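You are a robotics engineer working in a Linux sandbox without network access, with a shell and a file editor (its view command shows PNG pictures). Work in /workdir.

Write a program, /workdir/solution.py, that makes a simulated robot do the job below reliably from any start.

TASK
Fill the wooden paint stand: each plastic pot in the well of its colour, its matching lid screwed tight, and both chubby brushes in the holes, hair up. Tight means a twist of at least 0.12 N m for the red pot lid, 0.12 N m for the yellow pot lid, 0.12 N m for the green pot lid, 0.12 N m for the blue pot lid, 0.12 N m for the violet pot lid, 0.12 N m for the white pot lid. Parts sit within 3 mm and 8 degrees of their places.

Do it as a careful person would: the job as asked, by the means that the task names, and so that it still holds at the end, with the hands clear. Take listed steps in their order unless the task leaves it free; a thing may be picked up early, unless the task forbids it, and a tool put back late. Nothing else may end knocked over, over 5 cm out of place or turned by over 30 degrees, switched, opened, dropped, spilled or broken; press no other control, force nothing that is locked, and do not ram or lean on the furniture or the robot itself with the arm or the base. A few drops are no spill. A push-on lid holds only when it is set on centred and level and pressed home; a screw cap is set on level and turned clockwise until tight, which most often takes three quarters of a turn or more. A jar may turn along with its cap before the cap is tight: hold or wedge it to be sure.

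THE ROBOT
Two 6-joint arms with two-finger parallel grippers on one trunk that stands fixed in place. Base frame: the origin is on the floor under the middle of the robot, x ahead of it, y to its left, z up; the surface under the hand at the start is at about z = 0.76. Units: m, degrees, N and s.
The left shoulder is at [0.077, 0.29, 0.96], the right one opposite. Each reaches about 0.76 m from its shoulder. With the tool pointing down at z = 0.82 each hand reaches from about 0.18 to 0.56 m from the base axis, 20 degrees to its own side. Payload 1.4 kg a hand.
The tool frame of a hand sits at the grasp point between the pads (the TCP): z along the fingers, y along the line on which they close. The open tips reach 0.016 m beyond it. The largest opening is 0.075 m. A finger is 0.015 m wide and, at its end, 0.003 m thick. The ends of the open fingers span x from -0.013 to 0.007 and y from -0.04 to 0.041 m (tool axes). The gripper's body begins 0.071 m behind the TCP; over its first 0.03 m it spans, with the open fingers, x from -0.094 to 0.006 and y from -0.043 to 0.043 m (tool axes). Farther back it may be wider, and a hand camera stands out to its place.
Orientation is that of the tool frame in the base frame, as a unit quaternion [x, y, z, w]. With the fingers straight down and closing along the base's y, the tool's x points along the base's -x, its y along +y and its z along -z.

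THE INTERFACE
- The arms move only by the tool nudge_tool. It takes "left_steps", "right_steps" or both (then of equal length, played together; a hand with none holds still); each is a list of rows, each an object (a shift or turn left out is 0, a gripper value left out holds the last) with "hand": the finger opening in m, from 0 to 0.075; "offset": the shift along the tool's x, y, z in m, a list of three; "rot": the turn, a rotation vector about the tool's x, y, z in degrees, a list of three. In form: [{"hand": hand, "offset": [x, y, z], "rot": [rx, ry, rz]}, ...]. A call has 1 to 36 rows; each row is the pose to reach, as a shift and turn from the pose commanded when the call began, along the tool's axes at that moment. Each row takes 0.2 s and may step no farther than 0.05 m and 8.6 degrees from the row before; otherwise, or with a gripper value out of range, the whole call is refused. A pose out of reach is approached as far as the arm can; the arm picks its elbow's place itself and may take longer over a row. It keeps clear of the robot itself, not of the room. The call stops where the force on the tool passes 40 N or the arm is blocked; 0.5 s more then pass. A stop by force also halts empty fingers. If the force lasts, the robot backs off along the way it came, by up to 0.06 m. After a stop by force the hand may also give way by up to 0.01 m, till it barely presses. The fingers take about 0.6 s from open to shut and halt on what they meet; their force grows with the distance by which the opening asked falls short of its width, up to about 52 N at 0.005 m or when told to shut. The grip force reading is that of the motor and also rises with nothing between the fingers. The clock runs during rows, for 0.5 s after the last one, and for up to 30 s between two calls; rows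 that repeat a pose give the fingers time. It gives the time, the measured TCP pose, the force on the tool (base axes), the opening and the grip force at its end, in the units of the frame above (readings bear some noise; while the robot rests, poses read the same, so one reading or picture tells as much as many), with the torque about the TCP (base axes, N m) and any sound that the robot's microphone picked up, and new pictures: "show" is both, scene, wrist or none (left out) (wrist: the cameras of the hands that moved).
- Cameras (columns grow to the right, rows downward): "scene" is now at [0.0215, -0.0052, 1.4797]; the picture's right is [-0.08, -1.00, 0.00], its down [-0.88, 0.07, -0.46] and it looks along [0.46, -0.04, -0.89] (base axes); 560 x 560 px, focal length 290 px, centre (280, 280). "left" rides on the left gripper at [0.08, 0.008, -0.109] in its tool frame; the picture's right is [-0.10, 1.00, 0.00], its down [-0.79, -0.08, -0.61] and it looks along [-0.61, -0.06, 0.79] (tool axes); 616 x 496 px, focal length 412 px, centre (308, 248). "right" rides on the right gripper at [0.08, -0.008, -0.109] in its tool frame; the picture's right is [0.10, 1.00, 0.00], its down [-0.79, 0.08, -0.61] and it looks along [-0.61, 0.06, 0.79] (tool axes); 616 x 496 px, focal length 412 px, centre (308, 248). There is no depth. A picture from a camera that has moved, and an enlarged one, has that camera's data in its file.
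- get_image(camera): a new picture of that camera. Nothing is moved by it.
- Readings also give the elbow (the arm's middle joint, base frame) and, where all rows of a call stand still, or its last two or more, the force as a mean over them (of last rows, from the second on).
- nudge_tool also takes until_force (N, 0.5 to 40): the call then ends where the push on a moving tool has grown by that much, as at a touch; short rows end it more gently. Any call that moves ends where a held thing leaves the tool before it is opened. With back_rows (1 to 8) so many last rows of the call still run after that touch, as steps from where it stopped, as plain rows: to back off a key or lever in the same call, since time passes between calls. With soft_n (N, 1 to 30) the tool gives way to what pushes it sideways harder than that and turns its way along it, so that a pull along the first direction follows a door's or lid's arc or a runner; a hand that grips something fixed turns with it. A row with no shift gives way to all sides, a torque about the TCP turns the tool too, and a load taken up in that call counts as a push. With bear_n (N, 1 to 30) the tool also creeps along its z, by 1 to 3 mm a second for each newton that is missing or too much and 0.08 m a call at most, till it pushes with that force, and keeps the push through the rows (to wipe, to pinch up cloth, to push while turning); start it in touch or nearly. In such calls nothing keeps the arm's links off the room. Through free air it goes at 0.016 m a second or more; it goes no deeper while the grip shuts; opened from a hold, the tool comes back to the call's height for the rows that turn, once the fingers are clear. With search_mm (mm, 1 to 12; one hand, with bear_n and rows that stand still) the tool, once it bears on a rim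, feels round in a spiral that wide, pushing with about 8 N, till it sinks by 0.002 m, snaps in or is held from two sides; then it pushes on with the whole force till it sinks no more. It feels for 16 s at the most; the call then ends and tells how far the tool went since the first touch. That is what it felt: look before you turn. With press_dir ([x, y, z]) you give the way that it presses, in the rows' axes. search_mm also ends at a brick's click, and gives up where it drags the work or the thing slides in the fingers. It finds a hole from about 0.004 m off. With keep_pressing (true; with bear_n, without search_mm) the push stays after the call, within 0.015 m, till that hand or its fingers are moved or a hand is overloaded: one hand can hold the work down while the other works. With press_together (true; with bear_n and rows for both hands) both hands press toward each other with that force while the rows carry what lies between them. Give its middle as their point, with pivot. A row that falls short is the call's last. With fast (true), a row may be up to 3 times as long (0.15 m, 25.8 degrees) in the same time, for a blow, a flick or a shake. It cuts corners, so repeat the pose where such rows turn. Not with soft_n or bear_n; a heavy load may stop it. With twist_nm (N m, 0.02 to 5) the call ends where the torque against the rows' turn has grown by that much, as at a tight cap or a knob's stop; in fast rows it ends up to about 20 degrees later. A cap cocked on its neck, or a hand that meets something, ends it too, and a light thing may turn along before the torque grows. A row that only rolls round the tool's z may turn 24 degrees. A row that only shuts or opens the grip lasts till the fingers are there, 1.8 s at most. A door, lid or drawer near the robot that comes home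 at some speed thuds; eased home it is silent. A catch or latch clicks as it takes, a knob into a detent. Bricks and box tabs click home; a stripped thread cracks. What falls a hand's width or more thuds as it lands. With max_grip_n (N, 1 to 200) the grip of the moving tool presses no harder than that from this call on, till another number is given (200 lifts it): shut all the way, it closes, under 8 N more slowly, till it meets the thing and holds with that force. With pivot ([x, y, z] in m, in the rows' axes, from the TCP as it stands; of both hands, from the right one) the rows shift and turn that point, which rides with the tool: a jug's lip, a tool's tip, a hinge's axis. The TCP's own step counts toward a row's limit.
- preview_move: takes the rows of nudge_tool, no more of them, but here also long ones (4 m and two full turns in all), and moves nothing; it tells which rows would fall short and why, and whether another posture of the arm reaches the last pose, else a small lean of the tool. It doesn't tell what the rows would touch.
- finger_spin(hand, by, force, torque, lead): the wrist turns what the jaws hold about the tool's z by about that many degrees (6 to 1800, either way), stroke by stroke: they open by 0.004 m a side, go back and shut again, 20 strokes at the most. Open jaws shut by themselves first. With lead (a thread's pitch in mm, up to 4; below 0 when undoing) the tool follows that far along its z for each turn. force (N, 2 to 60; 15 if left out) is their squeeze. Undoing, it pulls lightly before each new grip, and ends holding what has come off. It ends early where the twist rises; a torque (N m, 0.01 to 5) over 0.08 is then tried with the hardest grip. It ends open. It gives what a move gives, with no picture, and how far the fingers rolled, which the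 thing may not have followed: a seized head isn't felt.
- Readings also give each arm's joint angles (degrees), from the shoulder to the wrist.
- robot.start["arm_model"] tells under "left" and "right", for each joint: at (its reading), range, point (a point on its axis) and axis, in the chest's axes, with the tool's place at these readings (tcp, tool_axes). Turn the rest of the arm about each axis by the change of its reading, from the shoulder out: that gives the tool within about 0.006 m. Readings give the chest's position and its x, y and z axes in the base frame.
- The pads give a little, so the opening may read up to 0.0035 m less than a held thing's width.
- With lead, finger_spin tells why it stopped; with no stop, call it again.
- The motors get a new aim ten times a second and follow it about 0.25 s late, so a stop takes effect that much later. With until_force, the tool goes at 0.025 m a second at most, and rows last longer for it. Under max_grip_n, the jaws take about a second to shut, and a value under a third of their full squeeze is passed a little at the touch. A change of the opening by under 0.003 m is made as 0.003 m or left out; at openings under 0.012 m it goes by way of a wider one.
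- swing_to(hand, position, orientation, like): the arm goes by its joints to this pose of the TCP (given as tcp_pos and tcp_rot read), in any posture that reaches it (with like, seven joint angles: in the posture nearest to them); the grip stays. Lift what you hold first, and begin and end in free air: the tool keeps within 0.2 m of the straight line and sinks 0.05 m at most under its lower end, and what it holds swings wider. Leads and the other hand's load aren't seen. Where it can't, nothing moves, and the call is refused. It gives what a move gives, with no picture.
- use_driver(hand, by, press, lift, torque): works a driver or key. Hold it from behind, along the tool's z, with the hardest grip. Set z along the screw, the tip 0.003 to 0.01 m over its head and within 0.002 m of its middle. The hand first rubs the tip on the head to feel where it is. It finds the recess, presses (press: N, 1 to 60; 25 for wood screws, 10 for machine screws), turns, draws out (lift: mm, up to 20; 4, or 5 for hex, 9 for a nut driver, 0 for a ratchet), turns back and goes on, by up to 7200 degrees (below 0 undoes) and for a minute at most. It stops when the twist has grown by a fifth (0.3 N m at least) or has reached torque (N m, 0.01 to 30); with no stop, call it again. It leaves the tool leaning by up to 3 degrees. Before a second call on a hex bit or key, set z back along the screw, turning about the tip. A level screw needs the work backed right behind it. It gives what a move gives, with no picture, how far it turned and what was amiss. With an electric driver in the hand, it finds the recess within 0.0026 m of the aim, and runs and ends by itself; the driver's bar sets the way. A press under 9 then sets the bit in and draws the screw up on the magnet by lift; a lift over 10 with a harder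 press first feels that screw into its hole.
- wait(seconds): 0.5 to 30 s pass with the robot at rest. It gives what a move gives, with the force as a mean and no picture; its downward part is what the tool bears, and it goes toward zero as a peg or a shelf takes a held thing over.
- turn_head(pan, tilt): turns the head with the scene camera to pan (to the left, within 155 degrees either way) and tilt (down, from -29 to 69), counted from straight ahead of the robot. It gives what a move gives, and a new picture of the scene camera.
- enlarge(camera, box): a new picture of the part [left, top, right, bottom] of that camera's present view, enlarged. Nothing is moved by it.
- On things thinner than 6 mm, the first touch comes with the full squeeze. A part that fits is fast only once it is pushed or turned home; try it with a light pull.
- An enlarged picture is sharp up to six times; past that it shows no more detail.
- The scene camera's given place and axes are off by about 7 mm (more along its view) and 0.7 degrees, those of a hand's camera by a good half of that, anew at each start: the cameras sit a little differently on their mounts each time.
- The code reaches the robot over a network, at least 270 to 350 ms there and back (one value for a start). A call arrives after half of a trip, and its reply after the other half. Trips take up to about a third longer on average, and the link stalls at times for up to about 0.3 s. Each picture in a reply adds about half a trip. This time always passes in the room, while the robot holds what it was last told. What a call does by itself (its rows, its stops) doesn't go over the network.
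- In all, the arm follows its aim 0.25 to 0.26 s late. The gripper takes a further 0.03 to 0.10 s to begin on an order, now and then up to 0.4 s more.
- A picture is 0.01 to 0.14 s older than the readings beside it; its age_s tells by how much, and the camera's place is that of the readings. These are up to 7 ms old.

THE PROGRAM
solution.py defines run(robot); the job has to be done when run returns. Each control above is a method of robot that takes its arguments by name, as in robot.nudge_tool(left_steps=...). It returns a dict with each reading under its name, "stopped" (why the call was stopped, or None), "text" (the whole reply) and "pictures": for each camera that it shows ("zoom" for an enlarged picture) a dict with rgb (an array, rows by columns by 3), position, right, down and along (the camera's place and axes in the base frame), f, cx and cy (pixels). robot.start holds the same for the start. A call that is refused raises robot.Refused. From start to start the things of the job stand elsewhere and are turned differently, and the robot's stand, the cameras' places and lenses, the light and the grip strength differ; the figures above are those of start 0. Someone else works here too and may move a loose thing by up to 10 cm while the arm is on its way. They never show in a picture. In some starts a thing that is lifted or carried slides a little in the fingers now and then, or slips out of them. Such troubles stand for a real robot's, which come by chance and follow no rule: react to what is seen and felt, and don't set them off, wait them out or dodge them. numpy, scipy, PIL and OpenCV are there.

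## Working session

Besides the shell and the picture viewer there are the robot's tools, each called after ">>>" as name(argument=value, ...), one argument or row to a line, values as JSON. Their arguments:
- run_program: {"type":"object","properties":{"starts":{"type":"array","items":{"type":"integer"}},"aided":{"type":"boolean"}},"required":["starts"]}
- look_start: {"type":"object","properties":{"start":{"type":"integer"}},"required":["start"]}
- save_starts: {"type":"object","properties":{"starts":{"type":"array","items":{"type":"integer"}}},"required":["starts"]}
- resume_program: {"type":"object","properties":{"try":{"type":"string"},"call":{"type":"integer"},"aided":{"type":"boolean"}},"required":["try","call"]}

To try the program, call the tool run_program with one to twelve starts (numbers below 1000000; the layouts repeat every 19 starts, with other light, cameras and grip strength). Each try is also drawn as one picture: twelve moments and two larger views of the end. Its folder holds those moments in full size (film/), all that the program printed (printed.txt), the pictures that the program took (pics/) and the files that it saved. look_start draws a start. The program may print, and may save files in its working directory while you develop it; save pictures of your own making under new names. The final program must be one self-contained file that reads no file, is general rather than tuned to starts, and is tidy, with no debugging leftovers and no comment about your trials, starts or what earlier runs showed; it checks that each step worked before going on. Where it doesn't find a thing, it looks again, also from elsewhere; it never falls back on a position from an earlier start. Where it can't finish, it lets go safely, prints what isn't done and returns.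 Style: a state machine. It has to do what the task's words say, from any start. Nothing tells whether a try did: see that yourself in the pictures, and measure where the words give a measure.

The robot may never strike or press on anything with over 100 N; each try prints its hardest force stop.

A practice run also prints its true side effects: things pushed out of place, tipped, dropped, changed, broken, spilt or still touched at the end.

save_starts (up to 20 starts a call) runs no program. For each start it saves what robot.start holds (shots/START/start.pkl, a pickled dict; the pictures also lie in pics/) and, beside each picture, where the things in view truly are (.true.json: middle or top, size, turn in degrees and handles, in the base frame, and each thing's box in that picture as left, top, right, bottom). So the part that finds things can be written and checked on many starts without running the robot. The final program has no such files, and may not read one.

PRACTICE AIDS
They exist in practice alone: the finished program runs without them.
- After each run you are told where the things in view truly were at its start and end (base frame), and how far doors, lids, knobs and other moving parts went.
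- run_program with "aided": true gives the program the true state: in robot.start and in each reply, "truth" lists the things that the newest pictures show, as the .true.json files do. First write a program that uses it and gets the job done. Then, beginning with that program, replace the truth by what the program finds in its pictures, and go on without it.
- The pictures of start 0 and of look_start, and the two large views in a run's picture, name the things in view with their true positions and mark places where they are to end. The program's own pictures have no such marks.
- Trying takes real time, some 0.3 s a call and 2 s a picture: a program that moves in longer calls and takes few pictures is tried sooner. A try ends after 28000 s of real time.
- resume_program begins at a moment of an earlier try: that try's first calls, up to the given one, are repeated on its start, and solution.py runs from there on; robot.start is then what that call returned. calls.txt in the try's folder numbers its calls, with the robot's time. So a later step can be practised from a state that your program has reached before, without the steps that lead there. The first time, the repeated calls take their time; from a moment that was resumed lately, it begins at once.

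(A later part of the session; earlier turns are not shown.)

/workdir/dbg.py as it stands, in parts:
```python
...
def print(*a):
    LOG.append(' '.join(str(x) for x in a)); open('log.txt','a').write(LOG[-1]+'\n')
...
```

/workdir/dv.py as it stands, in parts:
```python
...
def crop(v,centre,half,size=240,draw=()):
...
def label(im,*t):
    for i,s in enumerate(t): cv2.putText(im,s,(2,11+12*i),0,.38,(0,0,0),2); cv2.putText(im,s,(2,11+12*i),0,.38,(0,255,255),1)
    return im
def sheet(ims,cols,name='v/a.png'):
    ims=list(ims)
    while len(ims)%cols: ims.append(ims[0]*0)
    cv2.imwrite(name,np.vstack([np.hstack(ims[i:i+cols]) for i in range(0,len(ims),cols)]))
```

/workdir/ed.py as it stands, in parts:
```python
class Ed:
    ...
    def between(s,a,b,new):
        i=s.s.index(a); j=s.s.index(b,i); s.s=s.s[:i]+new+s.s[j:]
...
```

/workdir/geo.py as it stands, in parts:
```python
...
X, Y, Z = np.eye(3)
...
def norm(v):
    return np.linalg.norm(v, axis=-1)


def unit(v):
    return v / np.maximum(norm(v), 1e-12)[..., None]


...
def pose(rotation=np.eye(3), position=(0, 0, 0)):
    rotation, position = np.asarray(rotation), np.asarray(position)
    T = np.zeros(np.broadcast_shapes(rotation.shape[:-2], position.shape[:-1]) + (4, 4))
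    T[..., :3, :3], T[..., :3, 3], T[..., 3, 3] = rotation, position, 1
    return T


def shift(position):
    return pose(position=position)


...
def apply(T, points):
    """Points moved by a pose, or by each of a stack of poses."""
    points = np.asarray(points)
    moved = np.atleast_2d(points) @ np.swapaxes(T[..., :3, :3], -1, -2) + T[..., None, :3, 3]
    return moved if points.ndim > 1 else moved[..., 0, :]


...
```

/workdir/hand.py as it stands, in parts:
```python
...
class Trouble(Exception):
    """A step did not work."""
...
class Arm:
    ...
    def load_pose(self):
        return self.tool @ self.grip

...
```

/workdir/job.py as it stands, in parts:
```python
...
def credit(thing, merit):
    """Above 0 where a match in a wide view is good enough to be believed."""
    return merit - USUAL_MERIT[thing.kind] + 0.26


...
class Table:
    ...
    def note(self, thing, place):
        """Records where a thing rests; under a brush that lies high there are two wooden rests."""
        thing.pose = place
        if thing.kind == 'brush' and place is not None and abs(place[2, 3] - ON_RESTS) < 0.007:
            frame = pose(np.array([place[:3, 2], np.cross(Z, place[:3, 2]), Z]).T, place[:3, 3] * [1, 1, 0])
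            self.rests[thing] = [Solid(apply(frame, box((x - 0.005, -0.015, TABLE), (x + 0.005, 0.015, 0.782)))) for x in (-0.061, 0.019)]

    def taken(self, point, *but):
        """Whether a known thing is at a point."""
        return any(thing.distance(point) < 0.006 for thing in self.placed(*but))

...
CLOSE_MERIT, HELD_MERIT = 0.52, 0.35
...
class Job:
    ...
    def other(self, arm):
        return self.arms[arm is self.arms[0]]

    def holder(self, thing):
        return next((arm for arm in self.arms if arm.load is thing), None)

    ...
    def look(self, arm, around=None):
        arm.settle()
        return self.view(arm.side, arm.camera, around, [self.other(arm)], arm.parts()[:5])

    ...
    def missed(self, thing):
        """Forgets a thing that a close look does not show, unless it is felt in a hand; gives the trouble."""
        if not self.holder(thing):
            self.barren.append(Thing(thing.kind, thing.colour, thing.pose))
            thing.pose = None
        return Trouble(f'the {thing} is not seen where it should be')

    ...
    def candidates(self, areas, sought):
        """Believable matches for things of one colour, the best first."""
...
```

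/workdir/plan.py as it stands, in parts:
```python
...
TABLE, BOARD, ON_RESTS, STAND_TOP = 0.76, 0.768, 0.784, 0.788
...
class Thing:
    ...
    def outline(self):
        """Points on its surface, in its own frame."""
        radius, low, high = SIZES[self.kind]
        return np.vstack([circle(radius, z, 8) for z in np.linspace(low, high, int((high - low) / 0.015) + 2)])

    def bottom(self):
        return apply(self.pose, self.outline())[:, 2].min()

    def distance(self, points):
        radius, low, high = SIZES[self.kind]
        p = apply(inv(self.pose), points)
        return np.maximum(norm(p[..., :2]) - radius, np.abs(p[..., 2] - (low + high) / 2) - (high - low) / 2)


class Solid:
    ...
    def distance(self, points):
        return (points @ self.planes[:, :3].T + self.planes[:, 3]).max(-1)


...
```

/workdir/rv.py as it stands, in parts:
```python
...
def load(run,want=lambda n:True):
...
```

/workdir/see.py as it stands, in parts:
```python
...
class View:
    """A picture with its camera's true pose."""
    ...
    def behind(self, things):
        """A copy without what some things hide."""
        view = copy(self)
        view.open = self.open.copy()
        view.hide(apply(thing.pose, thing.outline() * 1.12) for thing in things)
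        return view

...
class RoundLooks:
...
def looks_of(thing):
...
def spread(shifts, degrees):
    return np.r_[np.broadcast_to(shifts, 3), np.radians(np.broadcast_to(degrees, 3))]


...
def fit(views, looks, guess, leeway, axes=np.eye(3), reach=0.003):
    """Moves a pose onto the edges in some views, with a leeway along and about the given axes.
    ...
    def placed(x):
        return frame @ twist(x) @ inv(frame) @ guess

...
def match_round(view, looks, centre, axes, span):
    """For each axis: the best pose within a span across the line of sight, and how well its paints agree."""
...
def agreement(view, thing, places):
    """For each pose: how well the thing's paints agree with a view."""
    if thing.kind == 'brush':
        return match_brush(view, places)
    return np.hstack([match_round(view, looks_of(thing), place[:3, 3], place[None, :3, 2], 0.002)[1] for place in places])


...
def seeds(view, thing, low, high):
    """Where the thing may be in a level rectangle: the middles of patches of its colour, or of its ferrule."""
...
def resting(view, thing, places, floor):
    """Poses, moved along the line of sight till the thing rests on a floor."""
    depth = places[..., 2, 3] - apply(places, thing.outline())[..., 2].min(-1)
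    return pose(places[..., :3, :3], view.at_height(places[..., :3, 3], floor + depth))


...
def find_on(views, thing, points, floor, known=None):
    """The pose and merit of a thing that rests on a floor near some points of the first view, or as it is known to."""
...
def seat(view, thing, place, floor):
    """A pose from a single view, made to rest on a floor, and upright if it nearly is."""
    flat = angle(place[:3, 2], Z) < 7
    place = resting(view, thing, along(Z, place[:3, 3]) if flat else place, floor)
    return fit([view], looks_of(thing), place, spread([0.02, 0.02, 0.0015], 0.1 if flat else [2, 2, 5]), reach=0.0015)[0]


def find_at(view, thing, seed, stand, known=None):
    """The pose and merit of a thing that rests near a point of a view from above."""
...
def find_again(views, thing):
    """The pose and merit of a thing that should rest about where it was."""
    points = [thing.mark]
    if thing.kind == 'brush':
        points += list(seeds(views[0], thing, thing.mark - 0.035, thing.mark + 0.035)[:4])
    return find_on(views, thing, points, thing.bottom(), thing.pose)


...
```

```bash
cd /workdir; grep -h "INSERT.* lid " runs/048_*/log.txt | sed 's/.*INSERT //' | awk '{print}' | cut -c1-140 | grep -v "True.*beside \[0. 0.\]" ; grep -h "INSERT.* lid " runs/048_*/log.txt | wc -l;  echo; grep -h "INSERT.* \(jar\|brush\) " runs/048_*/log.txt | sed 's/.*INSERT //' | cut -c1-140 | grep -v "True.*beside \[0. 0.\]"; grep -h "INSERT.* \(jar\|brush\) " runs/048_*/log.txt | wc -l
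```

```text
right violet lid False [-0.4 -0.3 24.6] tilt 0.6 grip [-0.3 -0.2 14.7] lean -1/-0.2 w 35.3 beside [ 1.4 -1.4]
right violet lid False [-0.2 -1.4 24.4] tilt 0.6 grip [-0.2 -0.2 14.6] lean -1/-0.4 w 35.3 beside [ 1.4 -1.4]
right violet lid False [-0.5 -0.5 24. ] tilt 0.8 grip [-0.2 -0.2 14.6] lean -2/-0.5 w 35.3 beside [ 1.4 -1.4]
right red lid True [-2.1  1.5 -1. ] tilt 0.3 grip [-0.4 -0.1 11.1] lean -1/0.3 w 35.7 beside [-2.   0.1]
right violet lid True [-0.1 -1.2 -0.7] tilt 0.7 grip [ 1.  -0.2 10.6] lean -1/0.3 w 35.5 beside [-0.8 -1.8]
right white lid True [ 0.3 -2.1 -1.5] tilt 0.3 grip [-1.1  0.3 10.8] lean 1/-0.3 w 35.4 beside [ 0.5 -1.9]
right green lid True [-0.3  1.8 -1.2] tilt 0.1 grip [-1.6 -0.3 13.1] lean -29/0.5 w 35.6 beside [-0.5  1.9]
74

right violet jar True [-0.1 -1.7 -2.5] tilt 0.9 grip [-4.2  0.3 26.3] lean 6/-0.6 w 35.2 beside [ 0.3 -2. ]
95
```

```bash
cd /workdir; sed -n 84,118p runs/048_start17/log.txt | cut -c1-170; sed -n 176,200p runs/048_start14/log.txt | cut -c1-170; sed -n 188,206p runs/048_start7/log.txt | cut -c1-170
```

```text
  #644 rest violet pot 1  [272.9 316.  784.4] m0.87 err [-6.8  2.2  1.4] tilt 19/17
  #647 rest violet pot 2  [274.  315.8 787.6] m0.84 err [-5.8  2.1  4.6] tilt 18/17
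  #654 take left violet pot grip [0.8 0.  5.7] lean 7/0.0 w 34.6
  #657 held left violet pot 1  moved [-1.4  0.4  1.1] 1.3 deg m0.87 err [-4.9  2.4  2.6] tilt 17/17
  #660 held left violet pot 1  moved [-0.2  0.   0.3] 1.3 deg m0.83 err [-3.5 -0.9  0.6] tilt 2/2
  #666 down left [279.  -41.9 779. ]
#666 set_lid violet t=1125 real=893
  #673 rest violet lid 1  [ 402.4 -247.8  774.2] m0.91 err [-0.3 -3.5  0.2] tilt 0/0
  #676 rest violet lid 2  [ 403.4 -248.3  774.1] m0.92 err [ 0.6 -4.   0.1] tilt 0/0
  #683 take right violet lid grip [-0.7 -0.  14.7] lean 0/0.0 w 35.3
  #686 held right violet lid 1  moved [ 0.3 -0.2  0.1] 1.6 deg m0.95 err [-0.  -4.2  0.9] tilt 2/1
  #689 held right violet lid 1  moved [ 0.1 -0.  -0.1] 0.3 deg m0.88 err [-2.3 -1.9 -0.5] tilt 0/1
  #691 rest violet pot 1  [278.8 -43.7 780.5] m0.73 err [-2.9 -0.5  1.5] tilt 0/0
  #720 INSERT right violet lid False [-0.4 -0.3 24.6] tilt 0.6 grip [-0.3 -0.2 14.7] lean -1/-0.2 w 35.3 beside [ 1.4 -1.4]
  #723 held right violet lid 1  moved [ 0.1  0.  -0.1] 0.4 deg m0.89 err [-1.1 -2.3 -0.7] tilt 1/0
  #725 rest violet pot 1  [278.1 -43.3 780.2] m0.61 err [-5.6  1.   1.2] tilt 8/0
  #751 INSERT right violet lid False [-0.2 -1.4 24.4] tilt 0.6 grip [-0.2 -0.2 14.6] lean -1/-0.4 w 35.3 beside [ 1.4 -1.4]
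  #754 held right violet lid 1  moved [ 0.  0. -0.] 0.2 deg m0.88 err [-1.7 -1.3 -0.2] tilt 1/0
  #756 rest violet pot 1  [278.7 -43.  779.6] m0.65 err [-7.1  1.2  0.6] tilt 8/0
  #791 INSERT right violet lid False [-0.5 -0.5 24. ] tilt 0.8 grip [-0.2 -0.2 14.6] lean -2/-0.5 w 35.3 beside [ 1.4 -1.4]
trouble: the violet lid does not go onto its pot
#792 recover violet t=1322 real=1023
#792 survey violet t=1322 real=1023
  lost []
#797 stage_pot violet t=1331 real=1035
#797 put_aside violet t=1331 real=1035
#804 survey violet t=1351 real=1044
  lost []
#809 stage_pot violet t=1361 real=1051
#809 set_lid violet t=1361 real=1051
  #814 rest violet lid 1  [279.   60.1 768.2] m0.83 err [-1.8 -1.6  2.2] tilt 0/0
  #817 rest violet lid 2  [277.2  60.2 766.2] m0.86 err [-3.6 -1.5  0.2] tilt 0/0
  #824 take right violet lid grip [-0.1  0.  13. ] lean 0/-0.0 w 35.7
  #827 held right violet lid 1  moved [ 0.9 -0.2  0.9] 1.4 deg m0.96 err [-2.9 -2.4 -0.6] tilt 2/1
  #830 held right violet lid 1  moved [ 0.3 -0.  -0.2] 2.7 deg m0.90 err [-1.6 -2.8 -0.5] tilt 3/2
  #1114 take left white pot grip [-0.6  0.   4.3] lean 0/0.0 w 34.6
  #1117 held left white pot 1  moved [ 0.2 -0.3 -0.1] 0.8 deg m0.83 err [0.  3.3 1.4] tilt 1/1
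  #1120 held left white pot 1  moved [ 0.1 -0.  -0.2] 0.1 deg m0.90 err [-0.4 -0.4 -0.4] tilt 0/1
  #1126 down left [278.8 -36.  779. ]
#1126 set_lid white t=2078 real=1356
  #1132 rest white lid 1  [ 323.7 -478.1  772.4] m0.71 err [-0.1  0.9 -1.6] tilt 7/0
  #1135 rest white lid 2  [ 322.7 -480.2  778.8] m0.94 err [-1.1 -1.3  4.8] tilt 0/0
  #1141 take right white lid grip [-0.2 -0.  12.9] lean 0/-0.0 w 35.6
  #1144 held right white lid 1  moved [-0.7 -0.2  0.3] 0.7 deg m0.92 err [-2.7 -1.9  4.1] tilt 1/1
  #1148 held right white lid 1  moved [-0.1 -0.   0.3] 0.1 deg m0.86 err [-2.2 -1.   0.1] tilt 0/2
  #1150 rest white pot 1  [277.6 -35.9 779.9] m0.95 err [-2.2 -0.9  0.9] tilt 0/0
  #1160 INSERT right white lid True [-0.7  0.1 -0.8] tilt 0.3 grip [-1.  -0.2 13.5] lean -1/-0.3 w 35.6 beside [0. 0.]
#1162 screw_lid white t=2144 real=1390
trouble: the white lid has not taken hold
#1207 recover white t=2242 real=1430
#1207 survey white t=2242 real=1430
  lost []
#1212 stage_pot white t=2251 real=1440
#1212 put_aside white t=2251 real=1440
  #1217 LAG right cmd [277.4  16.4 762.2] read [276.3  11.5 802.1] deg [ 0.1 -0.1 -0.8] q [53.7 41.8 88.9 48.9 -2.2  4.7]
#1219 survey white t=2273 real=1449
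  lost []
#1224 stage_pot white t=2282 real=1470
  #1229 rest white jar 1  [279.7  10.6 778.5] m0.87 err [-1.2 -1.5 -0.5] tilt 0/0
  #1232 rest white jar 2  [279.6  10.8 777.7] m0.84 err [-1.2 -1.3 -1.3] tilt 0/0
  #1310 held right white lid 1  moved [-1.1  0.4 -1. ] 1.0 deg m0.92 err [-1.4 -5.3  2.4] tilt 19/19
  #1314 held right white lid 1  moved [-0.1 -0.1 -0.6] 0.2 deg m0.82 err [-1.7 -0.7 -0.3] tilt 1/1
  #1316 rest white pot 1  [287.8 -41.6 780.3] m0.90 err [-1.8  0.1  1.3] tilt 0/0
  #1348 INSERT right white lid True [ 0.3 -2.1 -1.5] tilt 0.3 grip [-1.1  0.3 10.8] lean 1/-0.3 w 35.4 beside [ 0.5 -1.9]
#1350 screw_lid white t=2349 real=1516
  #1383 held right white jar 1  moved [2.3 0.  3. ] 10.9 deg m0.70 err [-2.   1.9 -1.1] tilt 12/3
#1383 tighten_lid white t=2415 real=1548
trouble: the hands cannot meet at the white jar
#1383 recover white t=2415 real=1549
#1383 survey white t=2415 real=1549
  lost []
#1388 stage_pot white t=2426 real=1561
  #1392 held right white jar 1  moved [ 2.6  0.4 -2.7] 11.8 deg m0.88 err [-1.5  0.9  0.2] tilt 11/12
  #1398 down right [288.6 -43.4 779. ]
#1398 screw_lid white t=2450 real=1573
  #1431 held right white jar 1  moved [ 3.4  0.4 -0. ] 2.0 deg m0.93 err [-1.5 -0.5  0.3] tilt 3/3
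#1431 tighten_lid white t=2515 real=1605
  #1438 held right white jar 1  moved [ 0.8  0.3 -3.5] 1.3 deg m0.64 err [-0.6 -2.7  2.2] tilt 88/89
  #1441 held right white jar 2  moved [ 0.6 -0.7 -2.9] 1.0 deg m0.62 err [-0.2 -2.2  2.8] tilt 89/89
```

```bash
cd /workdir; cat t32.py; python3 t32.py 048_start17:689,691,723,725,756 048_start14:1150,1200-1207 048_start7:1383
```

```text
from rv import *
import sys
ims=[]
for a in sys.argv[1:]:
    run,ns=a.split(':'); ns=[int(x) for x in ns.split(',')]
    V=load(run,lambda n:n in ns)
    for n in ns:
        if n in V: ims.append(show(V[n],w=460,text=run[-7:]+' '+str(n)))
h=max(i.shape[0] for i in ims)
sheet([np.pad(i,((0,h-i.shape[0]),(0,0),(0,0))) for i in ims],3)Traceback (most recent call last):
  File "/workdir/t32.py", line 5, in <module>
    run,ns=a.split(':'); ns=[int(x) for x in ns.split(',')]
                             ~~~^^^
ValueError: invalid literal for int() with base 10: '1200-1207'
```

```bash
cd /workdir; python3 t32.py 048_start17:689,691,723,725,756 048_start14:1150,1205,1206,1207 048_start7:1383
```

```text
(no output)
```

View /workdir/v/a.png

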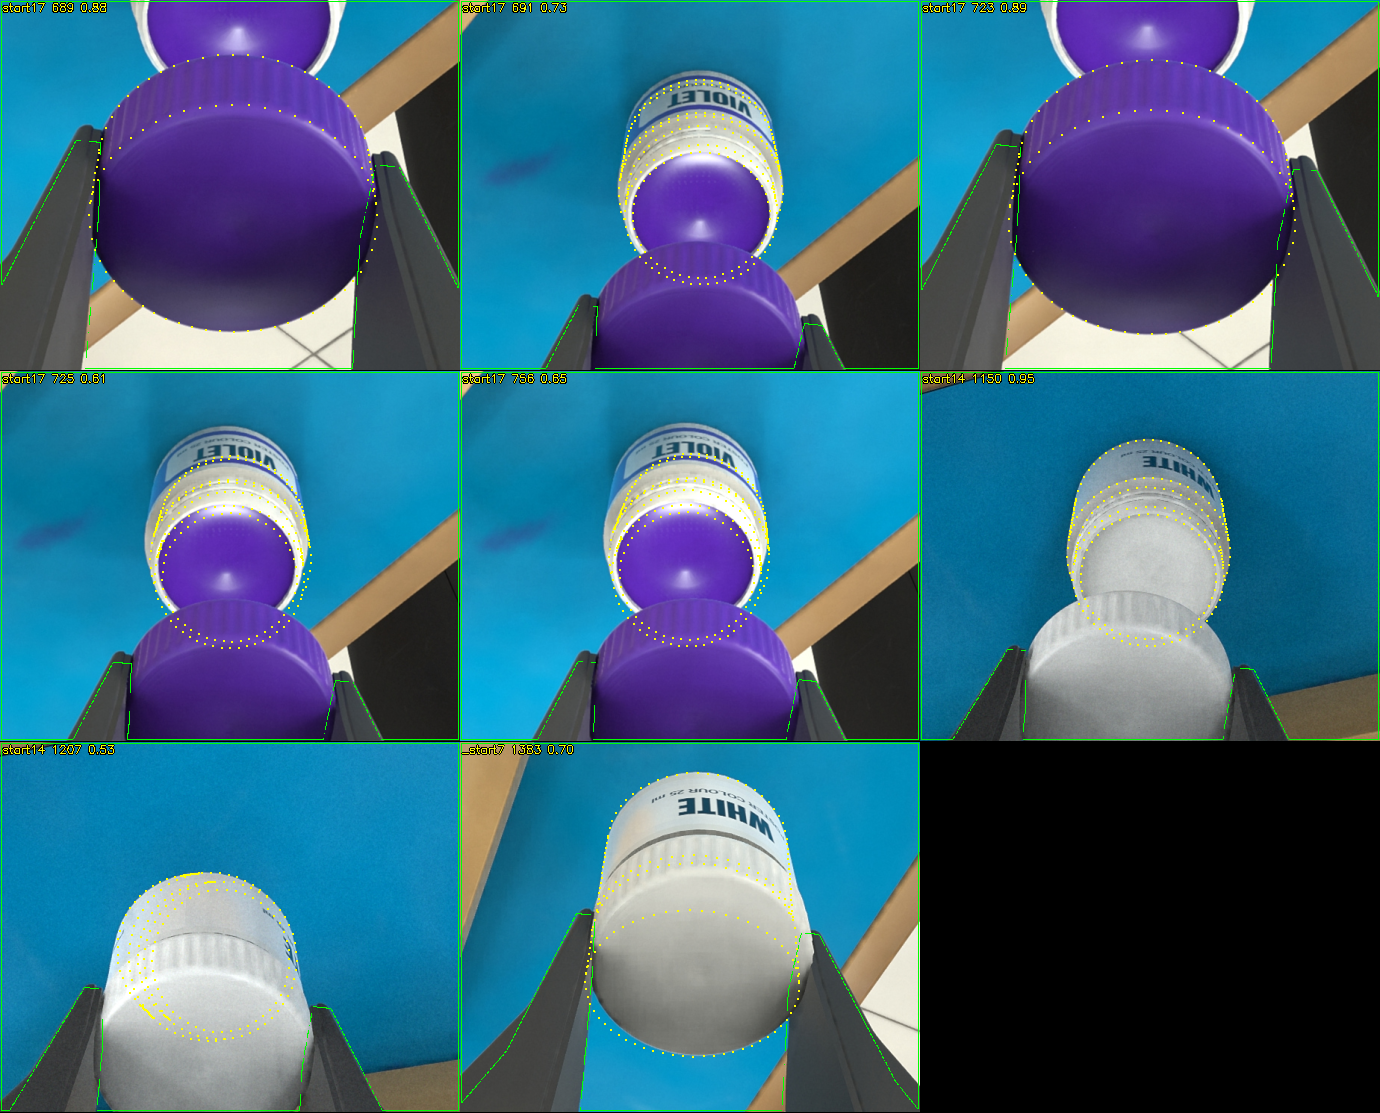

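```bash
cd /workdir; cat dv.py | head -30; cat > t36.py <<'E'
from rv import *
import glob,pickle,sys
np.set_printoptions(precision=1,suppress=True,linewidth=170)
out=[]
for run in sorted(glob.glob('runs/048_*')):
    C=pickle.load(open(run+'/cases.pkl','rb')); sel=[]
    for a,b in zip(C,C[1:]):
        if a[0]=='find_near' and a[3][0]=='lid' and b[0]=='find_again' and b[3][0]=='pot' and len(b[1])==1 and b[1][0]-a[1][0]<=3 and a[6] and b[6]: sel.append((a,b))
    ns={b[1][0] for a,b in sel}
    V=load(run[5:],lambda n:n in ns)
    for a,b in sel:
        v=V[b[1][0]]; lid=Thing('lid',a[3][1],a[5][0]); v=v.behind([lid]); v.fits=None
        out.append(dict(run=run[9:],n=b[1][0],rgb=(v.rgb*255).round().astype(np.uint8),cam=v.camera,f=v.focal,c=v.centre,open=v.open>0,thing=b[3],res=b[5],truth=b[6][0],lid_err=a[5][0][:3,3]-a[6][0]))
pickle.dump(out,open('pots.pkl','wb')); print(len(out))
E
python3 t36.py
cat > t37.py <<'E'
from dv import *
import pickle,sys
np.set_printoptions(precision=1,suppress=True,linewidth=170)
E=[]
for d in pickle.load(open('pots.pkl','rb')):
    v=View(dict(rgb=d['rgb'],f=d['f'],cx=d['c'][0]+.5,cy=d['c'][1]+.5),d['cam']); v.open=d['open'].astype(np.float32)
    pot=Thing(*d['thing']); old=seat(v,pot,shift(d['res'][0][:3,3]),TABLE)
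    places,m=match_round(v,looks_of(pot),pot.pose[:3,3],Z[None],0.02)
    p=resting(v,pot,places[0],TABLE)
    p,s,_=fit([v],looks_of(pot),p,spread([0.02,0.02,0.0015],0.1),reach=0.003)
    e=[(x[:3,3]-d['truth']-d['lid_err'])*1e3 for x in (d['res'][0],old,p)]; E.append(e)
    if max(norm(x[:2]) for x in e[1:])>1.5: print(d['run'],d['n'],pot,'m %.2f %.2f %.2f'%(d['res'][1],m[0],s),*e)
E=np.array(E); print(E.mean(0),E.std(0))
E
python3 t37.py
```

```text
from see import *
import pickle,glob,time,sys
np.set_printoptions(precision=2,suppress=True,linewidth=170)
def crop(v,centre,half,size=240,draw=()):
    c=v.pixels(np.array(centre)); h=half*v.focal/apply(inv(v.camera),np.array(centre))[2]; k=size/(2*h)
    M=np.array([[k,0,size/2-k*c[0]],[0,k,size/2-k*c[1]]])
    im=cv2.warpAffine((v.rgb[...,::-1]*255).astype(np.uint8),M,(size,size),flags=cv2.INTER_CUBIC)
    for looks,P,col in draw:
        pts=v.pixels(apply(P,looks.contour(apply(inv(P),v.eye))[0]))@M[:,:2].T+M[:,2]
        for p in pts.round().astype(int):
            if 0<=p[0]<size and 0<=p[1]<size: im[p[1],p[0]]=col
    return im
def label(im,*t):
    for i,s in enumerate(t): cv2.putText(im,s,(2,11+12*i),0,.38,(0,0,0),2); cv2.putText(im,s,(2,11+12*i),0,.38,(0,255,255),1)
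    return im
def sheet(ims,cols,name='v/a.png'):
    ims=list(ims)
    while len(ims)%cols: ims.append(ims[0]*0)
    cv2.imwrite(name,np.vstack([np.hstack(ims[i:i+cols]) for i in range(0,len(ims),cols)]))
74
start17 691 violet pot m 0.73 0.82 0.42 [-0.7  1.4  1.9] [-1.3  1.9  0.8] [-1.3  2.   0.8]
start17 725 violet pot m 0.61 0.80 0.42 [-4.5  3.3  1.9] [-4.5  3.3  1.2] [-1.7  1.7  0.7]
start17 756 violet pot m 0.65 0.82 0.42 [-5.4  2.5  0.8] [-5.2  2.6  0.6] [-2.1  0.6  0.3]
start18 530 violet pot m 0.82 0.81 0.46 [0.1 1.  1.3] [0.  1.  1.6] [0.7 2.6 1.4]
start7 562 violet pot m 0.77 0.81 0.43 [-0.3  0.5  1.1] [-0.4  0.5  1.1] [-2.   1.3  1.1]
[[ 0.   0.3  1.4]
 [-0.   0.3  1.4]
 [ 0.   0.3  1.4]] [[1.  0.8 0.7]
 [0.9 0.7 0.5]
 [0.6 0.6 0.5]]
```

```bash
cd /workdir; cat > t37.py <<'E'
from dv import *
import pickle,sys
np.set_printoptions(precision=1,suppress=True,linewidth=170)
E=[];ims=[]
for d in pickle.load(open('pots.pkl','rb')):
    v=View(dict(rgb=d['rgb'],f=d['f'],cx=d['c'][0]+.5,cy=d['c'][1]+.5),d['cam']); v.open=d['open'].astype(np.float32)
    pot=Thing(*d['thing']); old=seat(v,pot,shift(d['res'][0][:3,3]),TABLE)
    places,m=match_round(v,looks_of(pot),pot.pose[:3,3],Z[None],0.02)
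    p=resting(v,pot,places[0],TABLE)
    p,s,_=fit([v],looks_of(pot),p,spread([0.02,0.02,0.0015],0.1),reach=0.003)
    e=[(x[:3,3]-d['truth']-d['lid_err'])*1e3 for x in (d['res'][0],old,p)]; E.append(e)
    if pot.colour=='violet': print(d['run'],d['n'],pot,'m %.2f %.2f %.2f'%(d['res'][1],m[0],s),*e)
    if max(norm(x[:2]) for x in e[1:])>1.5 or (len(ims)==4 and s>.8): ims.append(label(crop(v,p[:3,3],0.032,460,[(looks_of(pot),p,(0,0,255))]),d['run'],str(d['n'])))
sheet(ims[:6],3)
E
python3 t37.py
```

```text
start12 557 violet pot m 0.77 0.73 0.77 [-0.3  0.1  2.5] [-0.4  0.2  2.2] [-0.5  0.2  2.2]
start13 628 violet pot m 0.85 0.84 0.72 [-0.1  1.1  0.4] [-0.2  1.   0.6] [-0.2  1.1  0.6]
start14 506 violet pot m 0.82 0.77 0.82 [0.2 0.9 1.1] [0.3 0.9 1.3] [0.3 0.9 1.3]
start15 579 violet pot m 0.96 0.96 0.90 [ 0.2 -0.3  1.2] [ 0.2 -0.3  1.2] [ 0.2 -0.3  1.2]
start17 691 violet pot m 0.73 0.82 0.42 [-0.7  1.4  1.9] [-1.3  1.9  0.8] [-1.3  2.   0.8]
start17 725 violet pot m 0.61 0.80 0.42 [-4.5  3.3  1.9] [-4.5  3.3  1.2] [-1.7  1.7  0.7]
start17 756 violet pot m 0.65 0.82 0.42 [-5.4  2.5  0.8] [-5.2  2.6  0.6] [-2.1  0.6  0.3]
start17 832 violet pot m 0.68 0.76 0.80 [ 2.1 -0.2  2.1] [ 1.1 -0.1  1.7] [ 1.1 -0.1  1.7]
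start18 530 violet pot m 0.82 0.81 0.46 [0.1 1.  1.3] [0.  1.  1.6] [0.7 2.6 1.4]
start2 534 violet pot m 0.78 0.74 0.79 [-0.1  0.5  1.6] [-0.1  0.5  1.7] [-0.1  0.5  1.7]
start3 553 violet pot m 0.86 0.84 0.81 [-0.1 -0.4  1.7] [-0.  -0.4  1.8] [-0.  -0.4  1.8]
start5 554 violet pot m 0.76 0.82 0.79 [0.4 0.4 1.8] [0.4 0.3 1.9] [0.4 0.3 1.9]
start7 562 violet pot m 0.77 0.81 0.43 [-0.3  0.5  1.1] [-0.4  0.5  1.1] [-2.   1.3  1.1]
start8 465 violet pot m 0.81 0.86 0.46 [0.1 0.4 1.7] [0.2 0.3 1.8] [0.9 0.2 1.6]
start9 554 violet pot m 0.82 0.80 0.81 [0.1 0.4 1.4] [0.1 0.4 1.4] [0.1 0.4 1.4]
```

View /workdir/v/a.png

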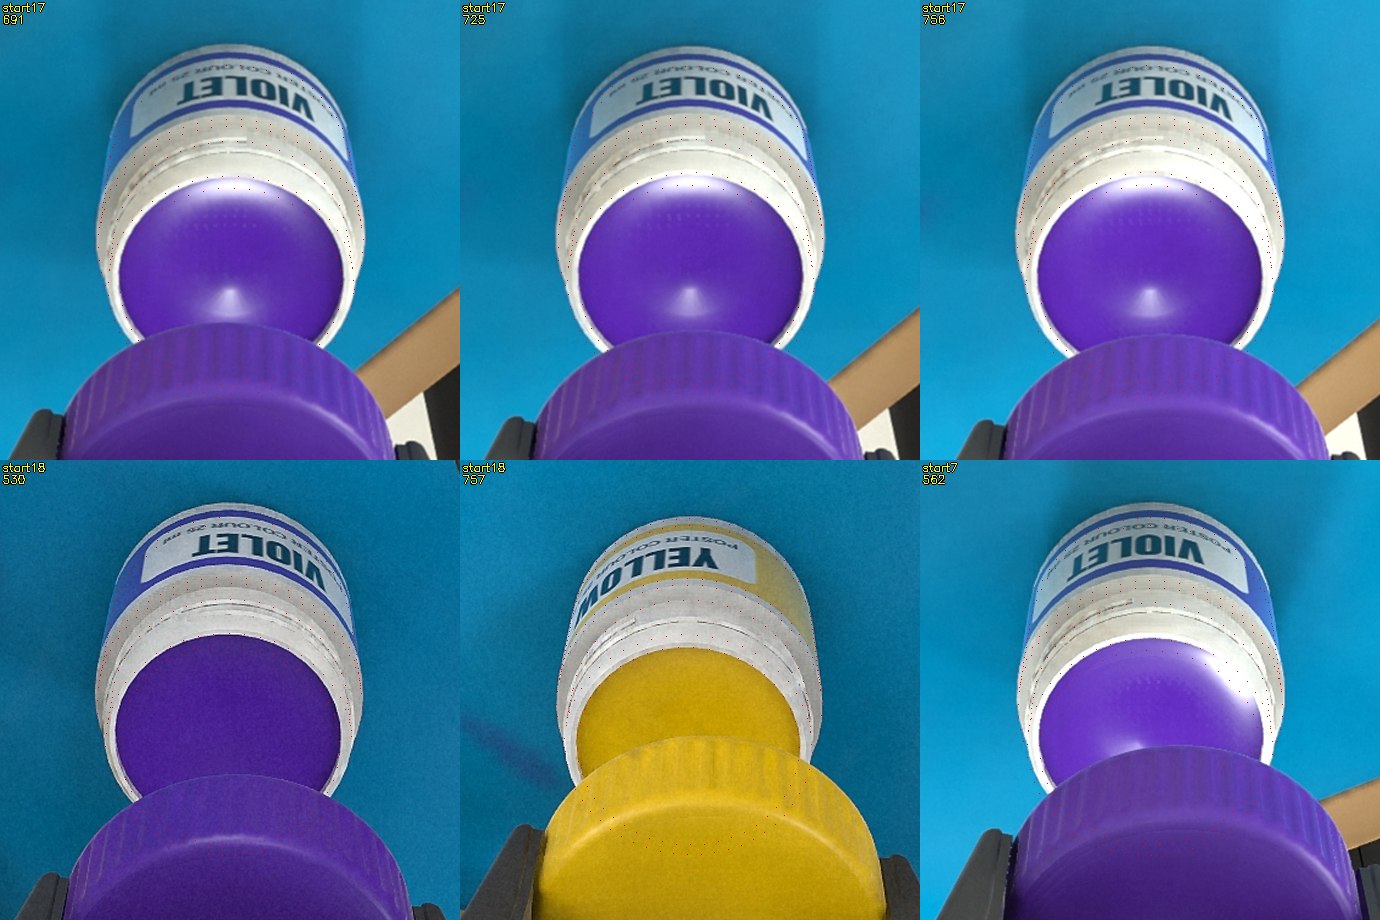

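```bash
cd /workdir; cat > t37.py <<'E'
from dv import *
import pickle,sys
np.set_printoptions(precision=1,suppress=True,linewidth=170)
E=[];S=[]
for d in pickle.load(open('pots.pkl','rb')):
    v=View(dict(rgb=d['rgb'],f=d['f'],cx=d['c'][0]+.5,cy=d['c'][1]+.5),d['cam']); v.open=d['open'].astype(np.float32)
    pot=Thing(*d['thing']); old=seat(v,pot,shift(d['res'][0][:3,3]),TABLE)
    place=resting(v,pot,shift(d['res'][0][:3,3]),TABLE)
    gs=shift(np.linspace(-.006,.006,9)[:,None]*unit((place[:3,3]-v.eye)*[1,1,0]))@place
    p,s,_=max((fit([v],looks_of(pot),g,spread([0.02,0.02,0.0015],0.1),reach=0.001) for g in gs),key=lambda f:f[1])
    e=[(x[:3,3]-d['truth']-d['lid_err'])*1e3 for x in (d['res'][0],old,p)]; E.append(e); S.append(s)
    if max(norm(x[:2]) for x in e[1:])>1.3 or s<.7: print(d['run'],d['n'],pot,'m %.2f %.2f'%(d['res'][1],s),*e)
E=np.array(E); print((E.mean(0)*10),(E.std(0)*10),np.sort(S)[:5]*100)
E
python3 t37.py
```

```text
start17 691 violet pot m 0.73 0.76 [-0.7  1.4  1.9] [-1.3  1.9  0.8] [0.1 0.6 1.6]
start17 725 violet pot m 0.61 0.76 [-4.5  3.3  1.9] [-4.5  3.3  1.2] [-0.4  0.5  1.6]
start17 756 violet pot m 0.65 0.76 [-5.4  2.5  0.8] [-5.2  2.6  0.6] [-0.9 -0.6  1.2]
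start18 957 blue pot m 0.90 0.70 [0.2 0.7 0.6] [0.1 0.6 0.9] [0.1 0.6 0.9]
start9 315 green pot m 0.90 0.70 [0.1 1.1 0.6] [0.  1.  0.7] [0.  1.  0.7]
[[ 0.5  2.8 14.4]
 [-0.3  3.1 13.9]
 [ 1.   2.1 14.2]] [[9.9 7.5 6.7]
 [9.2 7.  5. ]
 [4.2 5.1 4.8]] [69.6 69.9 70.1 71.3 74. ]
```

```bash
cd /workdir; cat > t38.py <<'E'
from rv import *
import glob,pickle,sys
np.set_printoptions(precision=1,suppress=True,linewidth=170)
for run in sorted(glob.glob('runs/048_*')):
    C=[c for c in pickle.load(open(run+'/cases.pkl','rb')) if c[0]=='find_again' and c[3][0] in('pot','lid') and .3<c[5][1]<.8 or (c[0]=='find_again' and 'start8' in run and 945<c[1][0]<975)]
    ns={n for c in C for n in c[1]}
    V=load(run[5:],lambda n:n in ns)
    for c in C:
        th=Thing(*c[3]); views=[V[n] for n in c[1]]
        tw=Thing('pot' if th.kind=='lid' else 'lid',th.colour,None)
        p,m=find_on(views,tw,[th.mark],th.bottom())
        if m>c[5][1]-.1: print(run[9:],c[1],th,'own %.2f twin %.2f'%(c[5][1],m),None if c[6] is None else (c[5][0][:3,3]-c[6][0])*1e3,flush=True)
    print(run,len(C))
E
time python3 t38.py
```

```text
start12 [54] red pot own 0.58 twin 0.65 [-7.2  7.9 -6.3]
start12 [179] red pot own 0.35 twin 0.50 [ -2.9   9.3 -40.7]
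start12 [400] green pot own 0.41 twin 0.53 [ -0.5   6.  -38.1]
start12 [603] violet pot own 0.31 twin 0.51 [  5.2 -15.1 -42.2]
start12 [785] yellow pot own 0.61 twin 0.62 [-5.5  3.1 -3.8]
start12 [1118] blue pot own 0.33 twin 0.40 [ 16.1  -6.2 -46.7]
start12 [1399] white pot own 0.45 twin 0.43 [ 16.  -20.9 -47.1]
runs/048_start12 9
start13 [99] red pot own 0.72 twin 0.63 [-1.8  0.6 -0.3]
start13 [146] red pot own 0.34 twin 0.53 [  3.1 -13.7 -40.3]
start13 [379] green pot own 0.78 twin 0.69 [-2.5 -0.8  1.2]
start13 [427] green pot own 0.36 twin 0.53 [  4.9 -12.8 -42.4]
start13 [683] violet pot own 0.37 twin 0.46 [ -3.6   8.9 -38.1]
start13 [1209] blue pot own 0.32 twin 0.48 [  6.3 -13.8 -44.3]
start13 [1468] white pot own 0.49 twin 0.47 [  2.7  -8.7 -39.8]
runs/048_start13 10
start14 [159] red pot own 0.39 twin 0.49 [  6.7  -3.  -37.6]
start14 [365] green pot own 0.35 twin 0.53 [ 12.3  -5.3 -41.7]
start14 [552] violet pot own 0.35 twin 0.45 [  4.7 -13.2 -43. ]
start14 [990] blue pot own 0.40 twin 0.46 [  6.9  -2.4 -36. ]
start14 [1132] white lid own 0.71 twin 0.86 [-0.1  0.9 -1.6]
start14 [1207] white pot own 0.53 twin 0.45 [  6.2  -2.9 -36.6]
start14 [1282] white pot own 0.44 twin 0.39 [  7.2  -1.4 -41.4]
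runs/048_start14 10
start15 [181] red pot own 0.32 twin 0.44 [ 15.6   1.5 -41.9]
start15 [431] green pot own 0.36 twin 0.43 [  7.3  -0.8 -38.6]
start15 [638] violet pot own 0.30 twin 0.41 [ 12.9  -1.6 -41. ]
start15 [729] yellow pot own 0.69 twin 0.64 [-4.1  2.1 -6.5]
start15 [831] yellow pot own 0.34 twin 0.38 [  8.8   1.1 -36. ]
start15 [1013] blue pot own 0.36 twin 0.41 [  7.5  -8.3 -36.8]
start15 [1243] white pot own 0.41 twin 0.45 [ 16.6  -6.9 -42.2]
runs/048_start15 10
start17 [154] red pot own 0.38 twin 0.42 [  2.8 -10.1 -38.5]
start17 [458] green pot own 0.38 twin 0.51 [  7.3  -2.7 -35.9]
start17 [725] violet pot own 0.61 twin 0.55 [-5.6  1.   1.2]
start17 [879] violet pot own 0.33 twin 0.43 [  4.9 -13.7 -41.9]
start17 [1155] yellow pot own 0.36 twin 0.42 [  1.5  -8.8 -33.6]
start17 [1698] white pot own 0.47 twin 0.42 [  2.3  -8.5 -37.3]
runs/048_start17 11
start18 [175] red pot own 0.40 twin 0.50 [  8.1   6.1 -36.9]
start18 [361] green pot own 0.39 twin 0.53 [  3.1  -6.9 -38.2]
start18 [617] violet pot own 0.35 twin 0.48 [  7.6   6.3 -36.5]
start18 [813] yellow pot own 0.37 twin 0.46 [  9.1   5.2 -37. ]
start18 [1013] blue pot own 0.38 twin 0.46 [  6.1   5.9 -34.2]
start18 [1193] white pot own 0.47 twin 0.46 [  8.5   6.1 -38. ]
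runs/048_start18 7
start2 [157] red pot own 0.36 twin 0.41 [ -1.    9.1 -36.5]
start2 [365] green pot own 0.40 twin 0.42 [ -3.    9.  -37.7]
start2 [1010] blue pot own 0.39 twin 0.46 [ -3.7   8.6 -38.4]
start2 [1205] white pot own 0.50 twin 0.46 [  5.3   3.9 -33.4]
runs/048_start2 6
start3 [153] red pot own 0.40 twin 0.45 [  5.6  -5.9 -37.8]
start3 [284] green pot own 0.68 twin 0.67 [ 0.4  2.9 -1.3]
start3 [391] green pot own 0.33 twin 0.43 [ -5.7  14.8 -41.5]
start3 [609] violet pot own 0.38 twin 0.40 [ -3.9   9.7 -39.5]
start3 [807] yellow pot own 0.31 twin 0.36 [ -8.2  15.8 -44.4]
start3 [1040] blue pot own 0.35 twin 0.44 [ -5.3   9.9 -41.4]
start3 [1237] white pot own 0.37 twin 0.45 [ 26.4  16.2 -46.9]
runs/048_start3 10
start5 [204] red pot own 0.36 twin 0.45 [  2.2  -9.  -39.1]
start5 [400] green pot own 0.38 twin 0.49 [  3.1  -8.9 -38.3]
start5 [609] violet pot own 0.34 twin 0.42 [  2.1  -9.3 -39.9]
start5 [852] yellow pot own 0.31 twin 0.38 [  6.4 -11.6 -43. ]
start5 [1004] blue pot own 0.73 twin 0.68 [-1.8  2.  -0.8]
start5 [1098] blue pot own 0.38 twin 0.46 [  6.4   8.4 -38.2]
start5 [1288] white pot own 0.54 twin 0.68 [ 3.6  1.9 -3.3]
start5 [1293] white pot own 0.60 twin 0.66 [-0.6  5.4 -1.4]
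start5 [1387] white pot own 0.49 twin 0.43 [  2.5  -5.9 -35.7]
runs/048_start5 12
start7 [151] red pot own 0.33 twin 0.42 [  6.7 -10.8 -43.1]
start7 [378] green pot own 0.38 twin 0.51 [  3.5  -6.  -36.9]
start7 [614] violet pot own 0.32 twin 0.42 [  3.6  -7.4 -38.3]
start7 [741] yellow pot own 0.62 twin 0.54 [-5.7  5.2 -0.4]
start7 [841] yellow pot own 0.32 twin 0.37 [ -8.1  14.8 -44. ]
start7 [1105] blue pot own 0.37 twin 0.42 [ -5.   10.1 -41.7]
start7 [1381] white pot own 0.41 twin 0.44 [ -6.6   9.2 -40.8]
start7 [1429] white pot own 0.41 twin 0.43 [ -3.    9.  -39.2]
runs/048_start7 11
start8 [158] red pot own 0.39 twin 0.46 [  6.8  -2.7 -38.9]
start8 [354] green pot own 0.37 twin 0.45 [  9.6  -1.5 -37.8]
start8 [527] violet pot own 0.31 twin 0.47 [ 16.1  -1.2 -44.1]
start8 [885] blue pot own 0.37 twin 0.45 [  8.4  -4.7 -39.4]
start8 [951] white pot own 0.63 twin 0.87 [-161.8 -874.7   -3.2]
start8 [955] white pot own 0.34 twin 0.86 [-158.5 -875.1   -3.2]
start8 [958] white pot own 0.89 twin 0.86 [-165.3 -882.    -9.1]
start8 [963] white pot own 0.86 twin 0.83 [-167.1 -883.4   -8.3]
start8 [966, 963] white pot own 0.62 twin 0.84 [-167.4 -883.4   -6. ]
start8 [970] white pot own 0.86 twin 0.86 [-169.2 -887.2   -4.9]
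start8 [973, 970] white pot own 0.63 twin 0.83 [-168.1 -884.1   -8.6]
start8 [1011] white pot own 0.43 twin 0.94 [-199.  -420.2   -3.4]
start8 [1014] white pot own 0.43 twin 0.95 [-200.2 -418.    -5.9]
start8 [1024] white pot own 0.74 twin 0.80 [-4.3  5.9 -2.9]
start8 [1072] white lid own 0.55 twin 0.51 [451.2 173.2  -1.4]
start8 [1090] white lid own 0.41 twin 0.42 [439.4 167.6   4.4]
start8 [1105] white lid own 0.44 twin 0.48 [ 280.7 -111.7    0.4]
start8 [1108] white lid own 0.44 twin 0.53 [ 268.6 -112.4    7.5]
start8 [1230] white lid own 0.49 twin 0.48 [441.8 161.4  -0.8]
start8 [1252] white lid own 0.40 twin 0.41 [441.8 164.9   4. ]
runs/048_start8 27
start9 [156] red pot own 0.38 twin 0.49 [ -2.4   7.7 -38.4]
start9 [372] green pot own 0.40 twin 0.46 [  4.8  -7.6 -35.9]
start9 [611] violet pot own 0.34 twin 0.49 [ -4.2  13.4 -44. ]
start9 [783] yellow pot own 0.35 twin 0.43 [ -2.4   7.6 -36.7]
start9 [968] blue pot own 0.39 twin 0.52 [ -1.4   7.1 -37.6]
start9 [1150] white pot own 0.45 twin 0.46 [ -3.4  13.2 -35.9]
runs/048_start9 6
real	0m18.885s
user	0m31.537s
sys	0m0.495s
```

```bash
cd /workdir; cat > ed1.py <<'E'
from ed import Ed
with Ed('plan.py') as e:
    e('''        return np.maximum(norm(p[..., :2]) - radius, np.abs(p[..., 2] - (low + high) / 2) - (high - low) / 2)
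''','''        return np.maximum(norm(p[..., :2]) - radius, np.abs(p[..., 2] - (low + high) / 2) - (high - low) / 2)

    def overlaps(self, other):
        return any(a.distance(apply(b.pose, 0.6 * b.outline())).min() < 0 for a, b in ((self, other), (other, self)))
''')
with Ed('see.py') as e:
    e('''def right_way_up(view, place):''','''def find_standing(view, thing):
    """The exact pose of a thing that stands on the table; several starts keep a label's stripes from passing for its rims."""
    place = resting(view, thing, shift(thing.pose[:3, 3]), TABLE)
    guesses = shift(np.linspace(-0.006, 0.006, 9)[:, None] * unit((place[:3, 3] - view.eye) * [1, 1, 0])) @ place
    fits = [fit([view], looks_of(thing), guess, spread([0.02, 0.02, 0.0015], 0.1), reach=0.001) for guess in guesses]
    return max(fits, key=lambda entry: entry[1])[0]


def right_way_up(view, place):''')
with Ed('job.py') as e:
    e("pot.pose = seat(view, pot, shift(pot.pose[:3, 3]), TABLE)","pot.pose = find_standing(view, pot)")
    e('''        place, merit = find_again(views, thing)
        if merit > CLOSE_MERIT:
''','''        place, merit = find_again(views, thing)
        for mate in self.table.paints.get(thing.colour, []):
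            if mate is not thing and not self.holder(mate) and merit < 0.8:
                mates_place, mates_merit = find_on(views, mate, [thing.mark], thing.bottom())
                if mates_merit > max(merit + 0.18, 0.75):
                    mate.pose, thing.pose = mates_place, None
                    raise Trouble(f'what was taken for the {thing} is the {mate}')
        if merit > CLOSE_MERIT:
''')
    e('''                    group[:] = lost = [Thing(kind, colour, None) for kind in (['jar'] if found[0].kind == 'jar' else ['pot', 'lid'])]''',
      '''                    kinds = ['jar'] if max(found, key=found.get).kind == 'jar' else ['pot', 'lid']
                    group[:] = lost = [Thing(kind, colour, None) for kind in kinds]''')
    e.between('''    def candidates(self''','''    # ------------------------------------------------------------ getting a thing''','''    def candidates(self, areas, sought):
        """Matches for things of one colour where no known thing is, and how believable each is."""
        found = {}
        for (view, corners), kind in product(areas, sorted({thing.kind for thing in sought})):
            for seed in seeds(view, Thing(kind, sought[0].colour, None), corners.min(0), corners.max(0)):
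                if not self.table.taken(seed):
                    thing = Thing(kind, sought[0].colour, None)
                    thing.pose, merit = find_at(view, thing, seed, self.table.stand)
                    if credit(thing, merit) > 0 and not any(map(thing.overlaps, self.table.placed())):
                        doubt = sum(str(other) == str(thing) and other.distance(thing.pose[:3, 3]) < 0.02 for other in self.barren)
                        found[thing] = credit(thing, merit) - 0.12 * doubt
        return {thing: belief for thing, belief in found.items() if belief > 0}

    def assign(self, lost, areas):
        """Gives one or two lost things the matches that are the most believable together."""
        found, kinds = self.candidates(areas, lost), Counter(thing.kind for thing in lost)
        choices = [*combinations(found, 1), *((a, b) for a, b in combinations(found, 2) if not a.overlaps(b))]
        choices = [matches for matches in choices if not Counter(match.kind for match in matches) - kinds]
        for match in max(choices, key=lambda matches: sum(map(found.get, matches)), default=()):
            self.table.note(next(thing for thing in lost if thing.kind == match.kind and thing.pose is None), match.pose)

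''')
    e('''        self.troubles[self.task] += 2
        self.barren.clear()
''','''        self.troubles[self.task] += 2
        self.barren.clear()
        for mate in table.paints.get(self.task, []):
            if mate.pose is not None:
                self.missed(mate)
''')
    e('''        if find_again([self.look(arm, apply(pot.pose, pot.outline() * 1.7))], pot)[1] > CLOSE_MERIT:
''','''        views = [self.look(arm, apply(pot.pose, pot.outline() * 1.7))]
        if find_again(views, pot)[1] > max(CLOSE_MERIT, agreement(views[0], jar, arm.load_pose[None])[0] - 0.15):
''')
E
cat ed.py; python3 ed1.py && ./mk.sh "STOP=lambda J,n:sum(J.troubles.values())>9"; cat mk.sh build.sh
```

```text
class Ed:
    def __init__(s,f): s.f=f; s.s=open(f).read()
    def __enter__(s): return s
    def __call__(s,a,b):
        assert s.s.count(a)==1,(s.f,s.s.count(a),a)
        s.s=s.s.replace(a,b)
    def between(s,a,b,new):
        i=s.s.index(a); j=s.s.index(b,i); s.s=s.s[:i]+new+s.s[j:]
    def __exit__(s,*e):
        if e[0] is None: open(s.f,'w').write(s.s)
#!/bin/bash
# mk.sh [extra python lines...] : dev build
./build.sh geo.py plan.py hand.py see.py job.py dbg.py
for l in "$@"; do echo "$l" >> solution.py; done
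python3 -m pyflakes solution.py 2>/dev/null | grep -v redefinition; python3 -c "import ast;ast.parse(open('solution.py').read())"
#!/bin/bash
# usage: build.sh files...  -> solution.py
cat "$@" | grep -v -E "^from (geo|lib|vis|see|hand|plan|job) import" > solution.py
```

```bash
cd /workdir; cat > t39.py <<'E'
from rv import *
import glob,pickle,sys
np.set_printoptions(precision=2,suppress=True,linewidth=170)
for run in sorted(glob.glob('runs/048_*')):
    C=pickle.load(open(run+'/cases.pkl','rb'))
    sel=[(a,b) for a,b in zip(C,C[1:]) if a[0]=='find_again' and a[3][0]=='pot' and b[0]=='find_near' and b[3][0]=='jar' and b[1][0]-a[1][0]<=3]
    V=load(run[5:],lambda n:n in {a[1][0] for a,b in sel})
    print(run,['%s %.2f/%.2f/%.2f'%(a[3][1][0],a[5][1],agreement(V[a[1][0]],Thing(*b[3]),b[4][0][None])[0],b[5][1]) for a,b in sel])
E
python3 t39.py
```

```text
runs/048_start12 ['r 0.35/0.89/0.85', 'g 0.41/0.87/0.89', 'v 0.31/0.79/0.75', 'y 0.28/0.71/0.79', 'b 0.33/0.88/0.92', 'w 0.45/0.92/0.92']
runs/048_start13 ['r 0.34/0.89/0.91', 'g 0.36/0.85/0.90', 'v 0.37/0.84/0.92', 'y 0.28/0.83/0.71', 'b 0.32/0.85/0.92', 'w 0.49/0.91/0.92']
runs/048_start14 ['r 0.39/0.90/0.87', 'g 0.35/0.90/0.86', 'v 0.35/0.81/0.83', 'y 0.29/0.80/0.82', 'b 0.40/0.90/0.88', 'w 0.44/0.92/0.92']
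runs/048_start15 ['r 0.32/0.88/0.92', 'g 0.36/0.87/0.89', 'v 0.30/0.82/0.80', 'y 0.34/0.86/0.81', 'b 0.36/0.90/0.91', 'w 0.41/0.97/0.91']
runs/048_start17 ['r 0.38/0.95/0.93', 'g 0.38/0.93/0.93', 'v 0.33/0.79/0.85', 'y 0.36/0.82/0.86', 'b 0.30/0.90/0.92', 'w 0.47/0.93/0.93']
runs/048_start18 ['r 0.40/0.88/0.86', 'g 0.39/0.86/0.85', 'v 0.35/0.80/0.79', 'y 0.37/0.84/0.82', 'b 0.38/0.89/0.86', 'w 0.47/0.94/0.91']
runs/048_start2 ['r 0.36/0.88/0.85', 'g 0.40/0.87/0.83', 'v 0.27/0.78/0.76', 'y 0.28/0.80/0.80', 'b 0.39/0.86/0.79', 'w 0.50/0.95/0.90']
runs/048_start3 ['r 0.40/0.93/0.87', 'g 0.33/0.86/0.87', 'v 0.38/0.85/0.86', 'y 0.31/0.84/0.83', 'b 0.35/0.85/0.87', 'w 0.37/0.95/0.93']
runs/048_start5 ['r 0.36/0.90/0.85', 'g 0.38/0.83/0.89', 'v 0.34/0.87/0.82', 'y 0.31/0.81/0.88', 'b 0.38/0.86/0.91', 'w 0.49/0.95/0.95']
runs/048_start7 ['r 0.33/0.85/0.92', 'g 0.38/0.91/0.94', 'v 0.32/0.80/0.87', 'y 0.32/0.76/0.88', 'b 0.37/0.88/0.92', 'w 0.41/0.76/0.70', 'w 0.41/0.86/0.93']
runs/048_start8 ['r 0.39/0.89/0.83', 'g 0.37/0.89/0.84', 'v 0.31/0.80/0.78', 'y 0.30/0.85/0.77', 'b 0.37/0.84/0.80']
runs/048_start9 ['r 0.38/0.90/0.86', 'g 0.40/0.88/0.93', 'v 0.34/0.82/0.76', 'y 0.35/0.82/0.80', 'b 0.39/0.90/0.87', 'w 0.45/0.94/0.92']
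```

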